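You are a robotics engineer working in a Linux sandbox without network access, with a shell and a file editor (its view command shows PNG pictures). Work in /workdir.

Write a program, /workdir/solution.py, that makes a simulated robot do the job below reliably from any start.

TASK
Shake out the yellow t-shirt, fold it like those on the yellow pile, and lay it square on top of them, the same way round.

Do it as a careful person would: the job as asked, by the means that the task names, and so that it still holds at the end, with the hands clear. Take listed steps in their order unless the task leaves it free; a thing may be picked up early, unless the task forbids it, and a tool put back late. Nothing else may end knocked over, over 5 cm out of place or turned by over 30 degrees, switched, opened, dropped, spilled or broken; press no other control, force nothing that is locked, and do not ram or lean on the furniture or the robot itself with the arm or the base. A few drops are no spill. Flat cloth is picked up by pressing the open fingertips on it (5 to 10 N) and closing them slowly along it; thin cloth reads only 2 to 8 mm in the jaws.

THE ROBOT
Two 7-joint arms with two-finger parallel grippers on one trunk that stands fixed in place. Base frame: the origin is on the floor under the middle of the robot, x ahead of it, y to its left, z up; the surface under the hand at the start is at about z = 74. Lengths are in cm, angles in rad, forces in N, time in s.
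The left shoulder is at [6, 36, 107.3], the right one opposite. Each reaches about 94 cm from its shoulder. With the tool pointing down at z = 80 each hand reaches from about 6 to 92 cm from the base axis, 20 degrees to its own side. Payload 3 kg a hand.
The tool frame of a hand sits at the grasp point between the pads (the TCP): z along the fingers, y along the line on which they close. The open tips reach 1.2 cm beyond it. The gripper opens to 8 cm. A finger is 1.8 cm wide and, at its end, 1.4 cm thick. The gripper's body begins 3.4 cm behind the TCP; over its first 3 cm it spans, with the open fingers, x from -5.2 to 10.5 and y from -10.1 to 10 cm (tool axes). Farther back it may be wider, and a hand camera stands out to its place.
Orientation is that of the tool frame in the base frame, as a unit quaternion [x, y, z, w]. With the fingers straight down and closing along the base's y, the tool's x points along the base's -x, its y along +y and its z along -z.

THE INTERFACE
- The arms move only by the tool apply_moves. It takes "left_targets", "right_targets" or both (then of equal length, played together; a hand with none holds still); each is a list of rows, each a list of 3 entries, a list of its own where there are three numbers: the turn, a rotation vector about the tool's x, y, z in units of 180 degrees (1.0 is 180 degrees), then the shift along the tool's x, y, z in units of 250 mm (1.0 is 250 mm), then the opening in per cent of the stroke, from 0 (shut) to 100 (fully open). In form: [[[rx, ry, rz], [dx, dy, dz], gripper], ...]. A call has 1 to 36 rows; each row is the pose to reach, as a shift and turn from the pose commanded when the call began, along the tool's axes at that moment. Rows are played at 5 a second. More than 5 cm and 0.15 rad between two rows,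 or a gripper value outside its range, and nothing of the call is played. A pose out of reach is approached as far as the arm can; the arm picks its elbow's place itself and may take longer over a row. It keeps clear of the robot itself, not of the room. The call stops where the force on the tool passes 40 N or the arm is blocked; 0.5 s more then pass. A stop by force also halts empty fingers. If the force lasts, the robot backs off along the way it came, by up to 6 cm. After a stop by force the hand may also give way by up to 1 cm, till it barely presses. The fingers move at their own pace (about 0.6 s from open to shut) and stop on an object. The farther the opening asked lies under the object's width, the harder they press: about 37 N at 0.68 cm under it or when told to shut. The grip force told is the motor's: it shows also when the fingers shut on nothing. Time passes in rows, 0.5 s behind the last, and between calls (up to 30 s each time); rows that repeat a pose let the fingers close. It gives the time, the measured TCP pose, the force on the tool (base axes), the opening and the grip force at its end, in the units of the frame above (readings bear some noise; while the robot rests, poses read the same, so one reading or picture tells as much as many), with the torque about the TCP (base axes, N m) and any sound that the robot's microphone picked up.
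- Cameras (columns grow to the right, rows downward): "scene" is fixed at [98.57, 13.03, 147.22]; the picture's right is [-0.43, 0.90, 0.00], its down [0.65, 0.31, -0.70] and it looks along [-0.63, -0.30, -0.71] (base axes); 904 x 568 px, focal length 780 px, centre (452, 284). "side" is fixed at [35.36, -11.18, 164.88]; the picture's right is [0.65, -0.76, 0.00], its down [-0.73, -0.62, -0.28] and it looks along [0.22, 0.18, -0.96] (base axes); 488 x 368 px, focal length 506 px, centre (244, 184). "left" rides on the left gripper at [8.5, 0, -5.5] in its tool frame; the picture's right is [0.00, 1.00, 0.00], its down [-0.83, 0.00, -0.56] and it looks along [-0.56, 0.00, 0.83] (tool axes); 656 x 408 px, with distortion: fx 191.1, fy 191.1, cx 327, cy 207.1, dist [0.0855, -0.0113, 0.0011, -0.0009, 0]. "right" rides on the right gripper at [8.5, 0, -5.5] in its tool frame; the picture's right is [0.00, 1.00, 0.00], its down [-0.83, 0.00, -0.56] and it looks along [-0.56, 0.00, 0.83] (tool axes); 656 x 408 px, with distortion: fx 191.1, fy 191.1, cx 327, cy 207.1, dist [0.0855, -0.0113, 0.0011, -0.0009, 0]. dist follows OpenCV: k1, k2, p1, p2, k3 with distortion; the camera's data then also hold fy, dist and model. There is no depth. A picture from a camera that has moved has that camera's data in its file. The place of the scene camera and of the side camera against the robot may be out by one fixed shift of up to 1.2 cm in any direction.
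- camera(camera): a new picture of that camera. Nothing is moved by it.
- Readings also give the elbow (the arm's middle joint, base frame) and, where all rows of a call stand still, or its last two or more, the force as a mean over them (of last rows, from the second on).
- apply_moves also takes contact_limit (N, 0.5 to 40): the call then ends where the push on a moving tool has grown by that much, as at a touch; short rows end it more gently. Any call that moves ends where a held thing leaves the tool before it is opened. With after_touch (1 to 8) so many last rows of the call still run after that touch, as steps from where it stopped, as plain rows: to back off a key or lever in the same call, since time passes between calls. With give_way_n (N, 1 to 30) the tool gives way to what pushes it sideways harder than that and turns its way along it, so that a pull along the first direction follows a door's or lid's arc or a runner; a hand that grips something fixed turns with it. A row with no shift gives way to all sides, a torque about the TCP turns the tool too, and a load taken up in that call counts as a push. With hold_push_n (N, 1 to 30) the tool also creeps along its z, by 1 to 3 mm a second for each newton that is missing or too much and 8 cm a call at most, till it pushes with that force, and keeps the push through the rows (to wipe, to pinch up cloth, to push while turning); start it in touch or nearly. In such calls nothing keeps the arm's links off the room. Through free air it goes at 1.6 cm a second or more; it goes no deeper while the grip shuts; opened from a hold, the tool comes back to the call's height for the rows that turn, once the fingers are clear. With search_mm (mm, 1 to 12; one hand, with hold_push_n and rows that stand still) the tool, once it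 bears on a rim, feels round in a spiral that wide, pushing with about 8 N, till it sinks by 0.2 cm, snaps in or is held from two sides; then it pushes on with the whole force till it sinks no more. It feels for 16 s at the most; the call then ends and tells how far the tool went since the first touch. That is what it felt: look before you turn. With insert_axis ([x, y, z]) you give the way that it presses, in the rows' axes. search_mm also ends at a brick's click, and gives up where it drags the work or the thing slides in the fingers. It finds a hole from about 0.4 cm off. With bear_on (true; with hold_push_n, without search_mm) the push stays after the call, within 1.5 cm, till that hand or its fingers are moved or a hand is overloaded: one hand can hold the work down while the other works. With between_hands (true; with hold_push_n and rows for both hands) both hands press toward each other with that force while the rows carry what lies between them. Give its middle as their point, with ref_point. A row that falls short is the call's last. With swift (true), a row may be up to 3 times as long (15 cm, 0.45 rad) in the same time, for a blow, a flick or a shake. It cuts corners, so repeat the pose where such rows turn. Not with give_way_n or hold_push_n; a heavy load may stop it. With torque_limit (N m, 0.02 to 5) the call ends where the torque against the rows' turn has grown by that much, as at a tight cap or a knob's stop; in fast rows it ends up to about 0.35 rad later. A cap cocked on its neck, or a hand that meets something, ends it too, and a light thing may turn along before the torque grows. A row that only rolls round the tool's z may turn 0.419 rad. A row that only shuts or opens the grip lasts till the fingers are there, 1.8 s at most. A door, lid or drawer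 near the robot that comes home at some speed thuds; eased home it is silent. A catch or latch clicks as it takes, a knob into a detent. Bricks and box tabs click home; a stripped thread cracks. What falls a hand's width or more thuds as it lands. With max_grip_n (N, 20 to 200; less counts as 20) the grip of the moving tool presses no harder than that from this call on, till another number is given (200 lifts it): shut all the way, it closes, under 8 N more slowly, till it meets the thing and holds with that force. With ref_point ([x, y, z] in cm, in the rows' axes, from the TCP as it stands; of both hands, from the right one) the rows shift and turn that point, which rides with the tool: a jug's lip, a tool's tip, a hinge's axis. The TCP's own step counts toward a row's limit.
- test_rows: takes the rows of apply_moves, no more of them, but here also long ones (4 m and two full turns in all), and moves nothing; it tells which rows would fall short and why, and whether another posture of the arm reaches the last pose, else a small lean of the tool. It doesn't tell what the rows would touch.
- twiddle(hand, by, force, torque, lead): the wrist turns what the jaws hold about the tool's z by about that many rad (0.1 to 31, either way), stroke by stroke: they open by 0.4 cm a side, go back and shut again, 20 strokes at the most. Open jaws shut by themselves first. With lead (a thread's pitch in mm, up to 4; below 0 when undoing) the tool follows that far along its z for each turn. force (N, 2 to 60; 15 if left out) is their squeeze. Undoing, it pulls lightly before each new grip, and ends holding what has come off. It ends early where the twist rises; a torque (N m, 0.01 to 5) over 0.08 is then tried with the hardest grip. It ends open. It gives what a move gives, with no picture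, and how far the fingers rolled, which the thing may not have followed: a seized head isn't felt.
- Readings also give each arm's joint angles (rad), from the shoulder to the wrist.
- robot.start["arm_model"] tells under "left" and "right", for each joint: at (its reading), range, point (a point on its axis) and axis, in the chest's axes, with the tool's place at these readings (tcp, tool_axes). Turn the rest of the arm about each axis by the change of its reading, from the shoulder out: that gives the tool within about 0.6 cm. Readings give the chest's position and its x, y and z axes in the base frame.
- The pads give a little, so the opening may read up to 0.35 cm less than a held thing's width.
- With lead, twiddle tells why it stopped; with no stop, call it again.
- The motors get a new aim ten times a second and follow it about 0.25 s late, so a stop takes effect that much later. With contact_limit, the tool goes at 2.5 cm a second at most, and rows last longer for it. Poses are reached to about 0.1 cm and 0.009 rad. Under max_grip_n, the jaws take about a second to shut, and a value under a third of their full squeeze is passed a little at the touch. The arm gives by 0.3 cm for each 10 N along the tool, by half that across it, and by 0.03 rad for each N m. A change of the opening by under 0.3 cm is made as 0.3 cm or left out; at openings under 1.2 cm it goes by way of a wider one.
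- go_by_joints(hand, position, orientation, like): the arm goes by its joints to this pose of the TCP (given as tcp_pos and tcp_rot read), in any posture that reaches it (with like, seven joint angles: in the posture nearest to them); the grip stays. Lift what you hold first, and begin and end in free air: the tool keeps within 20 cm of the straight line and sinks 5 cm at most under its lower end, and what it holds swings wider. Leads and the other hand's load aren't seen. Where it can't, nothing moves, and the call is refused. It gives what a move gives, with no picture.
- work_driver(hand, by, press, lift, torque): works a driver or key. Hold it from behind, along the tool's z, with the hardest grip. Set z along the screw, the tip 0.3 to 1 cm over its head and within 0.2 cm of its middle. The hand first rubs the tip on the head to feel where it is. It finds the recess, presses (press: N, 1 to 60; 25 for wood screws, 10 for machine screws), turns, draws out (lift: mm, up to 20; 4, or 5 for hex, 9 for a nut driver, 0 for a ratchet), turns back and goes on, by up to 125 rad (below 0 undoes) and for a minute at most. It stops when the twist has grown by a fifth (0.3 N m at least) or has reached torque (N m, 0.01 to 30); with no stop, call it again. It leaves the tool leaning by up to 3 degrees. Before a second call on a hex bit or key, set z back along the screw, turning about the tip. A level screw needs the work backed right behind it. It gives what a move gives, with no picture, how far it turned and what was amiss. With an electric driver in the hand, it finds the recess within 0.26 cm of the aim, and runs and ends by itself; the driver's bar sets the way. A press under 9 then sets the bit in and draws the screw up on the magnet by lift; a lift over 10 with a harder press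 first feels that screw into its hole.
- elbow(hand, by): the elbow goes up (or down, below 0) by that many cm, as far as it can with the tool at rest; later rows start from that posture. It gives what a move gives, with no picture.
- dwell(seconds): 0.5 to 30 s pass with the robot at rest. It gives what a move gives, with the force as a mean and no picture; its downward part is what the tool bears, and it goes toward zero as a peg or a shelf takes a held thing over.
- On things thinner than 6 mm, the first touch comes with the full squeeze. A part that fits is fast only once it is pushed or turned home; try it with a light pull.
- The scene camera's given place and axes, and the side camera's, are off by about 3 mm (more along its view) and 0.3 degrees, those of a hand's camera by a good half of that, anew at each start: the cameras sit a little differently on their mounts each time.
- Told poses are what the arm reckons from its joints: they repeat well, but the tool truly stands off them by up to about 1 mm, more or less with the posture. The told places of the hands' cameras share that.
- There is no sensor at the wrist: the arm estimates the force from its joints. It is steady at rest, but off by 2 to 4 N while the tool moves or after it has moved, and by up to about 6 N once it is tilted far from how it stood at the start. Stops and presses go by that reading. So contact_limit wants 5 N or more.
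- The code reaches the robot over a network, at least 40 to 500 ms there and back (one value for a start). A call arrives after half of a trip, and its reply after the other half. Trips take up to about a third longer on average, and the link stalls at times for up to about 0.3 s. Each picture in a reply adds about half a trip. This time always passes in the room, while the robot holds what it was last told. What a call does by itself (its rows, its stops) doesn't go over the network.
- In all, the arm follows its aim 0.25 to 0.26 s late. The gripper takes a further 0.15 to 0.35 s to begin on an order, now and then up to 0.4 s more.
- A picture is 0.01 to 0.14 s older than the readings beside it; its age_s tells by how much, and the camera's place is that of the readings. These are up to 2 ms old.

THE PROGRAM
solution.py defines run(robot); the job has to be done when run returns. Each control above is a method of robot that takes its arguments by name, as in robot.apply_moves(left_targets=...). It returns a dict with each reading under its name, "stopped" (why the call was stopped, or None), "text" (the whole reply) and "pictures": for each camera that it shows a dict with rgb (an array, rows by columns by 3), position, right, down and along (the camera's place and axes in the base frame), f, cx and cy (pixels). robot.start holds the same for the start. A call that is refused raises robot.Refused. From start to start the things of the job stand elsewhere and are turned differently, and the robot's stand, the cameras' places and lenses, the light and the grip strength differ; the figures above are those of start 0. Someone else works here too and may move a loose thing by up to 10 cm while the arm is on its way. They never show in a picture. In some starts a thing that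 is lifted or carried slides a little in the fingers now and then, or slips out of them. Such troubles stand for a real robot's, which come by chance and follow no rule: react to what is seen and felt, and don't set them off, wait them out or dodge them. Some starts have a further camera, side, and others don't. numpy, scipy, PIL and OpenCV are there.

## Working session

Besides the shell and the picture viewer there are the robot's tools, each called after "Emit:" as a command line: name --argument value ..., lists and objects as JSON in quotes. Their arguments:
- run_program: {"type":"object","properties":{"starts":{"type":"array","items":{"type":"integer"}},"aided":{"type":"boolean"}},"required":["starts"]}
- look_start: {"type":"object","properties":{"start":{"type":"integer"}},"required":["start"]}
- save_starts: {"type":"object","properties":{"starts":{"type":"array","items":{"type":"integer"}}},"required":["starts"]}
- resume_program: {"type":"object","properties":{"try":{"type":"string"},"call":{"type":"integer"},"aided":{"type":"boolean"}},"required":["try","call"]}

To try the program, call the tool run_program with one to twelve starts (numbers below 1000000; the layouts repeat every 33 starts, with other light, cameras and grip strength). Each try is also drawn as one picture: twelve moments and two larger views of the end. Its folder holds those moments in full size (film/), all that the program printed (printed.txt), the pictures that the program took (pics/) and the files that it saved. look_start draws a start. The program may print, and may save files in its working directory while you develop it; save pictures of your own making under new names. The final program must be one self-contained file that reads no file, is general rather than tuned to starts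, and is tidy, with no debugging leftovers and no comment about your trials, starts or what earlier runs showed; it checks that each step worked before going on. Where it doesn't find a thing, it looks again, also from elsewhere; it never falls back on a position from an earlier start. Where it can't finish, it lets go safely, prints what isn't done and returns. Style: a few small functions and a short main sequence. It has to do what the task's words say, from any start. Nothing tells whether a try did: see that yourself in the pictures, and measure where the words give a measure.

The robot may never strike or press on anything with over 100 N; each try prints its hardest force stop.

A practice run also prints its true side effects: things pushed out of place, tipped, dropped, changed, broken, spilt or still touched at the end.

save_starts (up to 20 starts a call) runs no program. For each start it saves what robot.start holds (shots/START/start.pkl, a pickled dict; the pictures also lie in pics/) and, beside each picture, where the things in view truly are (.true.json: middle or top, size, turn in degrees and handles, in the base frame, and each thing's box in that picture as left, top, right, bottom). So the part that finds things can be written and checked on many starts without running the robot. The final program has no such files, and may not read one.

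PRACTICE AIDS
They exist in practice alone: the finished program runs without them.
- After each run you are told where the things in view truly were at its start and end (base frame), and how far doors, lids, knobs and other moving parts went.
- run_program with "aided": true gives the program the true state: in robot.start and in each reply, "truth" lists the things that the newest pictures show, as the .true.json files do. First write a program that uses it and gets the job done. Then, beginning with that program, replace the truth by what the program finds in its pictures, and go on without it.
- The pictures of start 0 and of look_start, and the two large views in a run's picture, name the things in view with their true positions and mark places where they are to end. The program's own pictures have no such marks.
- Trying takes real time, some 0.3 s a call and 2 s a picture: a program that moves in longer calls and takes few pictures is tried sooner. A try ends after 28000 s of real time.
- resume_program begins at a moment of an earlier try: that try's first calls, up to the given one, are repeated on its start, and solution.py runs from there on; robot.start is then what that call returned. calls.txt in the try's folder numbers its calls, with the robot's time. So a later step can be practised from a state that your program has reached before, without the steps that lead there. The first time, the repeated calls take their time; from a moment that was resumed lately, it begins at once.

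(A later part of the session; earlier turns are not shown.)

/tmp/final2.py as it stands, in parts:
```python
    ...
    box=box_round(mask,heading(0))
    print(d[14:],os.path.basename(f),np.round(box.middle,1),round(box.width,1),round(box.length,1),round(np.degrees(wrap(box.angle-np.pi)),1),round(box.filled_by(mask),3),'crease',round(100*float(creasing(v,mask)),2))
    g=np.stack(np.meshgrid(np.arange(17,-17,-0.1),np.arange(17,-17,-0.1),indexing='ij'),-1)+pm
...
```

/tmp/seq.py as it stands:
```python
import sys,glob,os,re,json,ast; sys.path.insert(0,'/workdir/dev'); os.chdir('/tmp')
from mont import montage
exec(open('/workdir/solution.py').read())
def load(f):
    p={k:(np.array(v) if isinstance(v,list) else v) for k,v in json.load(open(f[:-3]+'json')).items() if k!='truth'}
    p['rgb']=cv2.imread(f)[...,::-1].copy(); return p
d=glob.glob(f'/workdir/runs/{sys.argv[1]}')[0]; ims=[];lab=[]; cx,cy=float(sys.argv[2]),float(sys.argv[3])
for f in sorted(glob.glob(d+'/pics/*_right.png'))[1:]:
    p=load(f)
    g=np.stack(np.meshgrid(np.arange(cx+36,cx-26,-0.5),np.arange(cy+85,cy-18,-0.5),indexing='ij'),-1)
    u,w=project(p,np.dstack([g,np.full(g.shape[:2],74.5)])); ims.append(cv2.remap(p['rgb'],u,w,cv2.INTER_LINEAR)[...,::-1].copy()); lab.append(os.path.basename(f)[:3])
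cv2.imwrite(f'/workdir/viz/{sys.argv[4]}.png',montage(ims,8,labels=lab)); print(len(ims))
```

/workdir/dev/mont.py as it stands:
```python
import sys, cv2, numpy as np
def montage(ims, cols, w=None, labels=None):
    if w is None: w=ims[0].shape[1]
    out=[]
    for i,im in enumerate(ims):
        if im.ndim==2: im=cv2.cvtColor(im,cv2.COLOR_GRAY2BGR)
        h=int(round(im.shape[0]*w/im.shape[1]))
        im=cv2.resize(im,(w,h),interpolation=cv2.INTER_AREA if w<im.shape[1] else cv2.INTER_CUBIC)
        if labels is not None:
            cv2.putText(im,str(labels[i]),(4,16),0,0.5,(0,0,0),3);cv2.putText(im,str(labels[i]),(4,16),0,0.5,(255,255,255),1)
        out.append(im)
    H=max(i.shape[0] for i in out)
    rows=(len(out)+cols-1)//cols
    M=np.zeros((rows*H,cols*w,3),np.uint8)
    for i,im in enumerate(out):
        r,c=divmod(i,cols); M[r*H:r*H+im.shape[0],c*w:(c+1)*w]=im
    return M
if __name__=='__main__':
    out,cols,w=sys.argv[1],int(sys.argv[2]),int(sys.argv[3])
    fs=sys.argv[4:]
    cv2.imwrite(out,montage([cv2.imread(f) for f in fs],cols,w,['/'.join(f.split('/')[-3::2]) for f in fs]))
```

```bash
cd /workdir; for d in runs/040_*; do echo -n "$(basename $d):[$(cat $d/printed.txt | head -3)] "; done; echo; python3 /tmp/final2.py 040 2>&1 | tail -3; sed -i "s/,'crease',round(100\*float(creasing(v,mask)),2))/,'crease',round(float(creasing(v,plain_chest(mask,print_on(v,mask),box))),2),'bulge',round(bulge(box.local(places(mask))-[0,box.length\/2]),1))/" /tmp/final2.py; python3 /tmp/final2.py 040; cmp solution.py runs/040_start201/solution.py && echo same; grep -v -E 'apply_moves$|camera$|go_by_joints$' runs/040_*/calls.txt | cut -c1-200 | head -30
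```

```text
040_start201:[] 040_start202:[] 040_start208:[] 040_start210:[] 040_start213:[] 040_start217:[] 040_start222:[] 040_start223:[] 040_start226:[] 040_start227:[] 040_start229:[] 040_start230:[] 
040_start227 139_right.png [ 54.5 -36.8] 20.8 23.8 0.0 0.939 crease 353.55
040_start229 431_right.png [ 55.6 -23.1] 21.4 23.9 -1.3 0.939 crease 383.91
040_start230 211_right.png [ 55.9 -44.1] 20.5 23.5 0.0 0.925 crease 420.73
040_start201 165_right.png [ 61. -50.] 22.3 23.8 0.0 0.945 crease 1.65 bulge 0.3
040_start202 395_right.png [ 50.2 -18.5] 22.8 24.2 0.0 0.922 crease 2.74 bulge 0.2
040_start208 270_right.png [ 44.9 -43.9] 22.6 24.0 0.0 0.915 crease 1.57 bulge 0.8
040_start210 230_right.png [ 50.4 -28.3] 20.3 24.5 0.0 0.939 crease 1.87 bulge 0.5
040_start213 125_right.png [ 60.1 -37.8] 20.6 24.4 2.8 0.931 crease 1.91 bulge 0.5
040_start217 152_right.png [ 50.2 -49. ] 22.3 24.3 0.0 0.938 crease 2.06 bulge 0.3
040_start222 118_right.png [ 60.6 -23.7] 20.7 24.2 2.7 0.95 crease 1.58 bulge 0.3
040_start223 646_right.png [ 67.7 -43.8] 21.8 23.8 0.0 0.938 crease 2.68 bulge 0.3
040_start226 311_right.png [ 49.8 -38.8] 21.8 24.3 0.0 0.931 crease 2.15 bulge 0.5
040_start227 139_right.png [ 54.5 -36.8] 20.8 23.8 0.0 0.939 crease 1.55 bulge 0.5
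040_start229 431_right.png [ 55.6 -23.1] 21.4 23.9 -1.3 0.939 crease 1.86 bulge 0.4
040_start230 211_right.png [ 55.9 -44.1] 20.5 23.5 0.0 0.925 crease 2.12 bulge 0.3
same
```

View /workdir/viz/f_top.png

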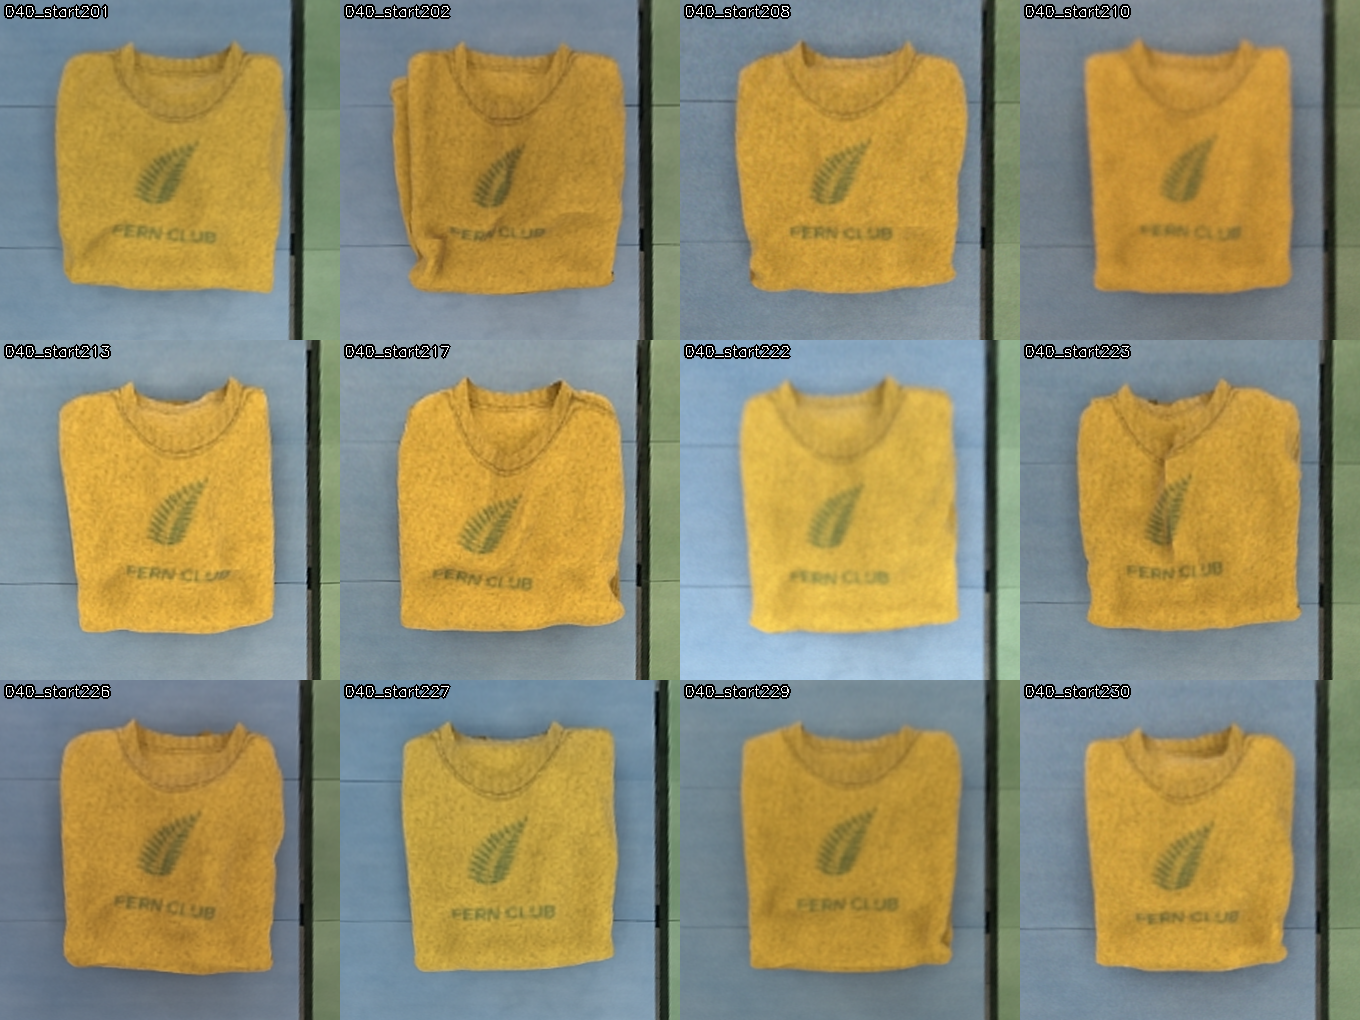

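```bash
cd /workdir && sed -i 's/montage(ims,8,/montage(ims,11,/; s/-0\.5)/-0.65)/g' /tmp/seq.py && python3 /tmp/seq.py 040_start223 66 -43 a1; python3 /tmp/seq.py 040_start229 56 -23 a2; python3 /tmp/seq.py 040_start202 51 -18 a3; python3 /tmp/seq.py 040_start226 51 -38 a4; python3 /tmp/seq.py 040_start208 46 -43 a5; python3 /tmp/seq.py 040_start210 51 -28 a6; python3 /tmp/seq.py 040_start230 56 -43 a7; python3 - <<'E'
import cv2,numpy as np
def st(ns,o):
    ims=[cv2.imread(f'/workdir/viz/a{n}.png') for n in ns]; ims=[cv2.copyMakeBorder(i,0,8,0,0,cv2.BORDER_CONSTANT,value=(255,255,255)) for i in ims]
    cv2.imwrite(f'/workdir/viz/{o}.png',np.vstack(ims))
st((1,2),'b1'); st((3,4,5,6,7),'b2')
E
grep -n '#' solution.py | cut -c1-130; tail -32 solution.py
```

```text
78
52
47
34
30
28
25
14:# Lengths are in cm and angles in rad, in the base frame.
20:WRIST_RANGE = (25.0, 70.5)          # usable distances of the wrist from the shoulder
21:REACH = 92.5                        # of the TCP from the shoulder, with the hand stretched out
22:TIP = 1.2                           # the fingertips end this far beyond the TCP
26:X, Y, Z, YAW, LEAN, GRIP = 0, 1, 2, 3, slice(4, 6), 6    # a hand's pose is one such vector
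28:TAIL_TWIST = 1.9                    # turning a hem corner by this much brings the shoulder above it to the top
29:TENSION = 4.0                       # N between the hands that draws the cloth just taut
30:FOLD_LINE, FOLD_SPAN = 10.1, 19.5   # from the shirt's middle to the first side's fold, and from there to the second
31:SLACK = 1.6                         # the hands carry the folded shirt this much closer together than they took it
32:CREASING = 2.35, 3.4                # uneven shading at which a stacked shirt is done again, at first and at last
33:ATTEMPTS, PATIENCE = 12, 1500       # no new attempt is begun after so many, or after so many seconds
61:# ---------------------------------------------------------------- the arms
294:# ---------------------------------------------------------------- seeing
296:CELL = 0.25                         # the table is mapped in cells of this size
350:# ---------------------------------------------------------------- the shirt's cut
352:# Half the outline of the flat shirt, as (sideways, down) from the back of the neck.
433:# ---------------------------------------------------------------- the table and the pile
623:# ---------------------------------------------------------------- shaking out
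721:# ---------------------------------------------------------------- folding
785:# ---------------------------------------------------------------- stacking
876:# ---------------------------------------------------------------- clearing up
        put_pile_back(arms, site)


def do_job(arms):
    """Tries until the shirt lies folded on the pile; gives the site and what is still amiss."""
    site = trouble = None
    for _ in range(ATTEMPTS):
        try:
            if site:
                start_over(arms, site)
            site = site or Site(arms)
            spread(arms, site)
            fold_sides(arms, site)
            stack(arms, site)
            return site, None
        except (Setback, arms.robot.Refused) as setback:
            trouble = setback
        if arms.reply["t"] > PATIENCE:
            break
    return site, trouble


def run(robot):
    arms = Arms(robot)
    site, trouble = do_job(arms)
    if trouble:
        print(f"The shirt is not folded and stacked: {trouble}.")
    for step in (hands_clear, put_pile_back, hands_clear) if site else ():
        try:
            step(arms, site)
        except (Setback, robot.Refused) as setback:
            print(f"Clearing up is not finished: {setback}.")
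```

View /workdir/viz/b1.png

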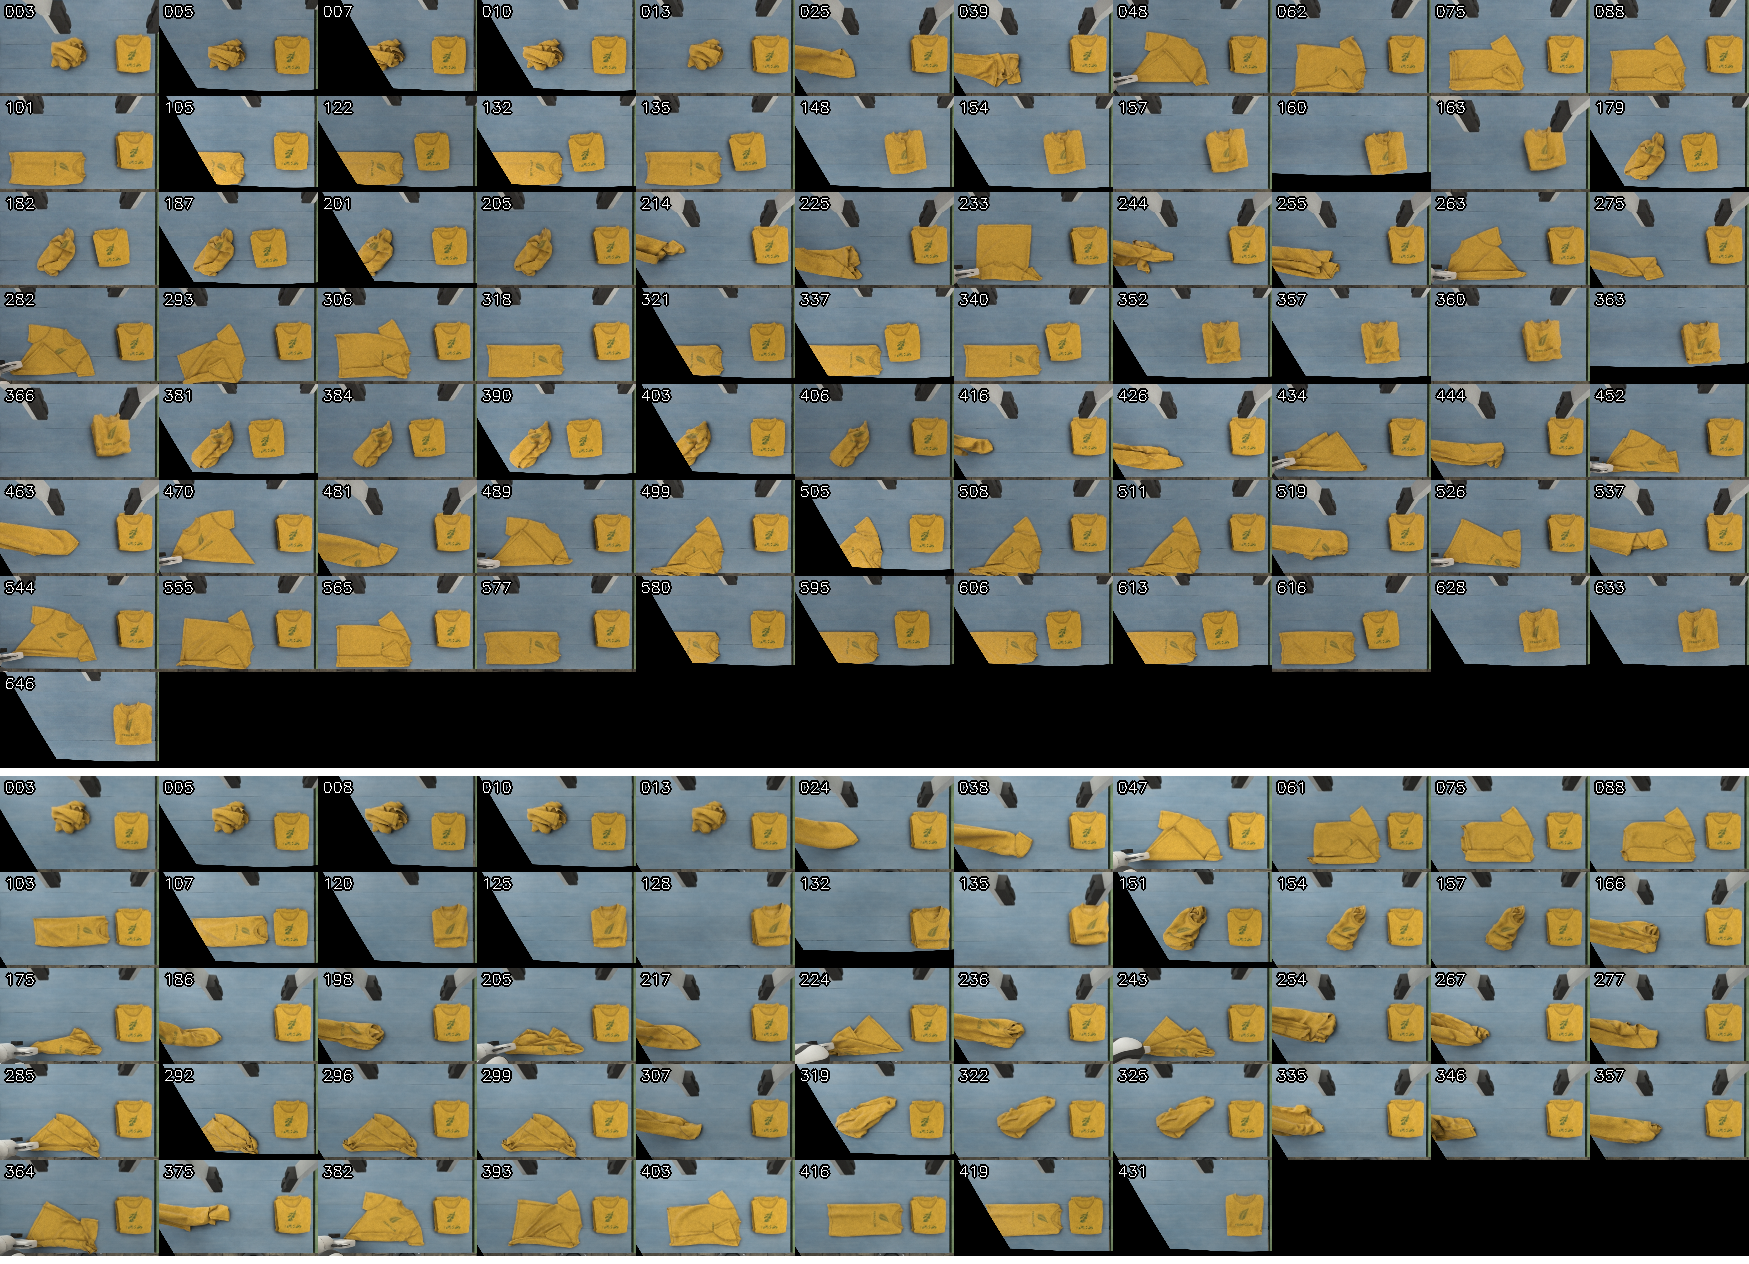

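View /workdir/viz/b2.png

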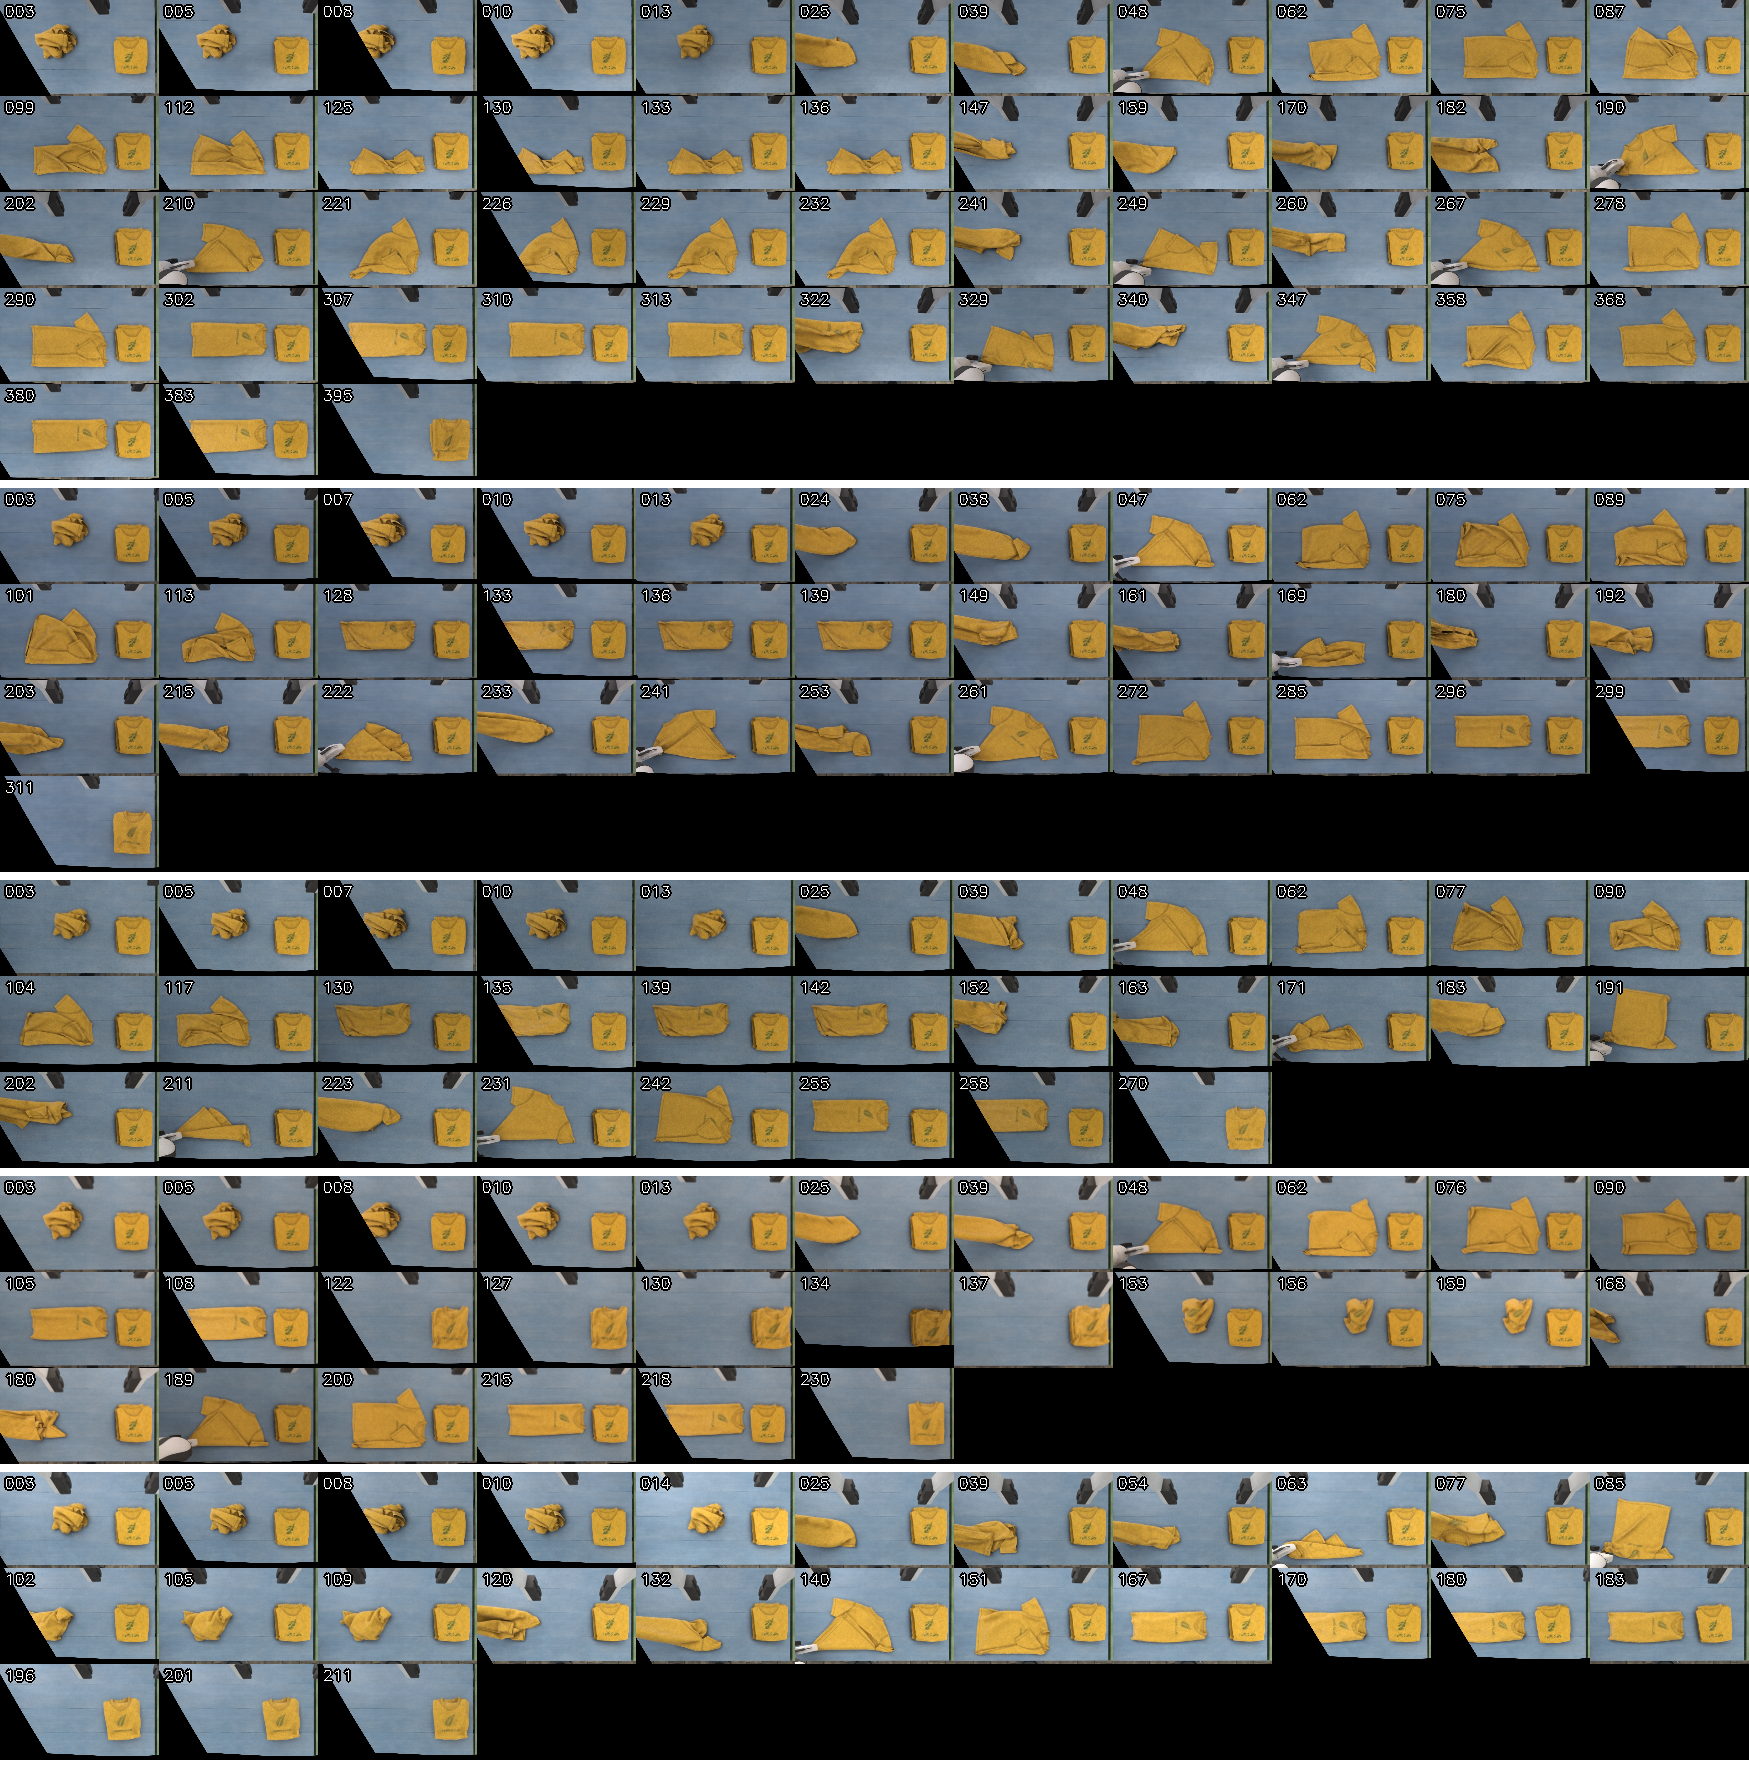

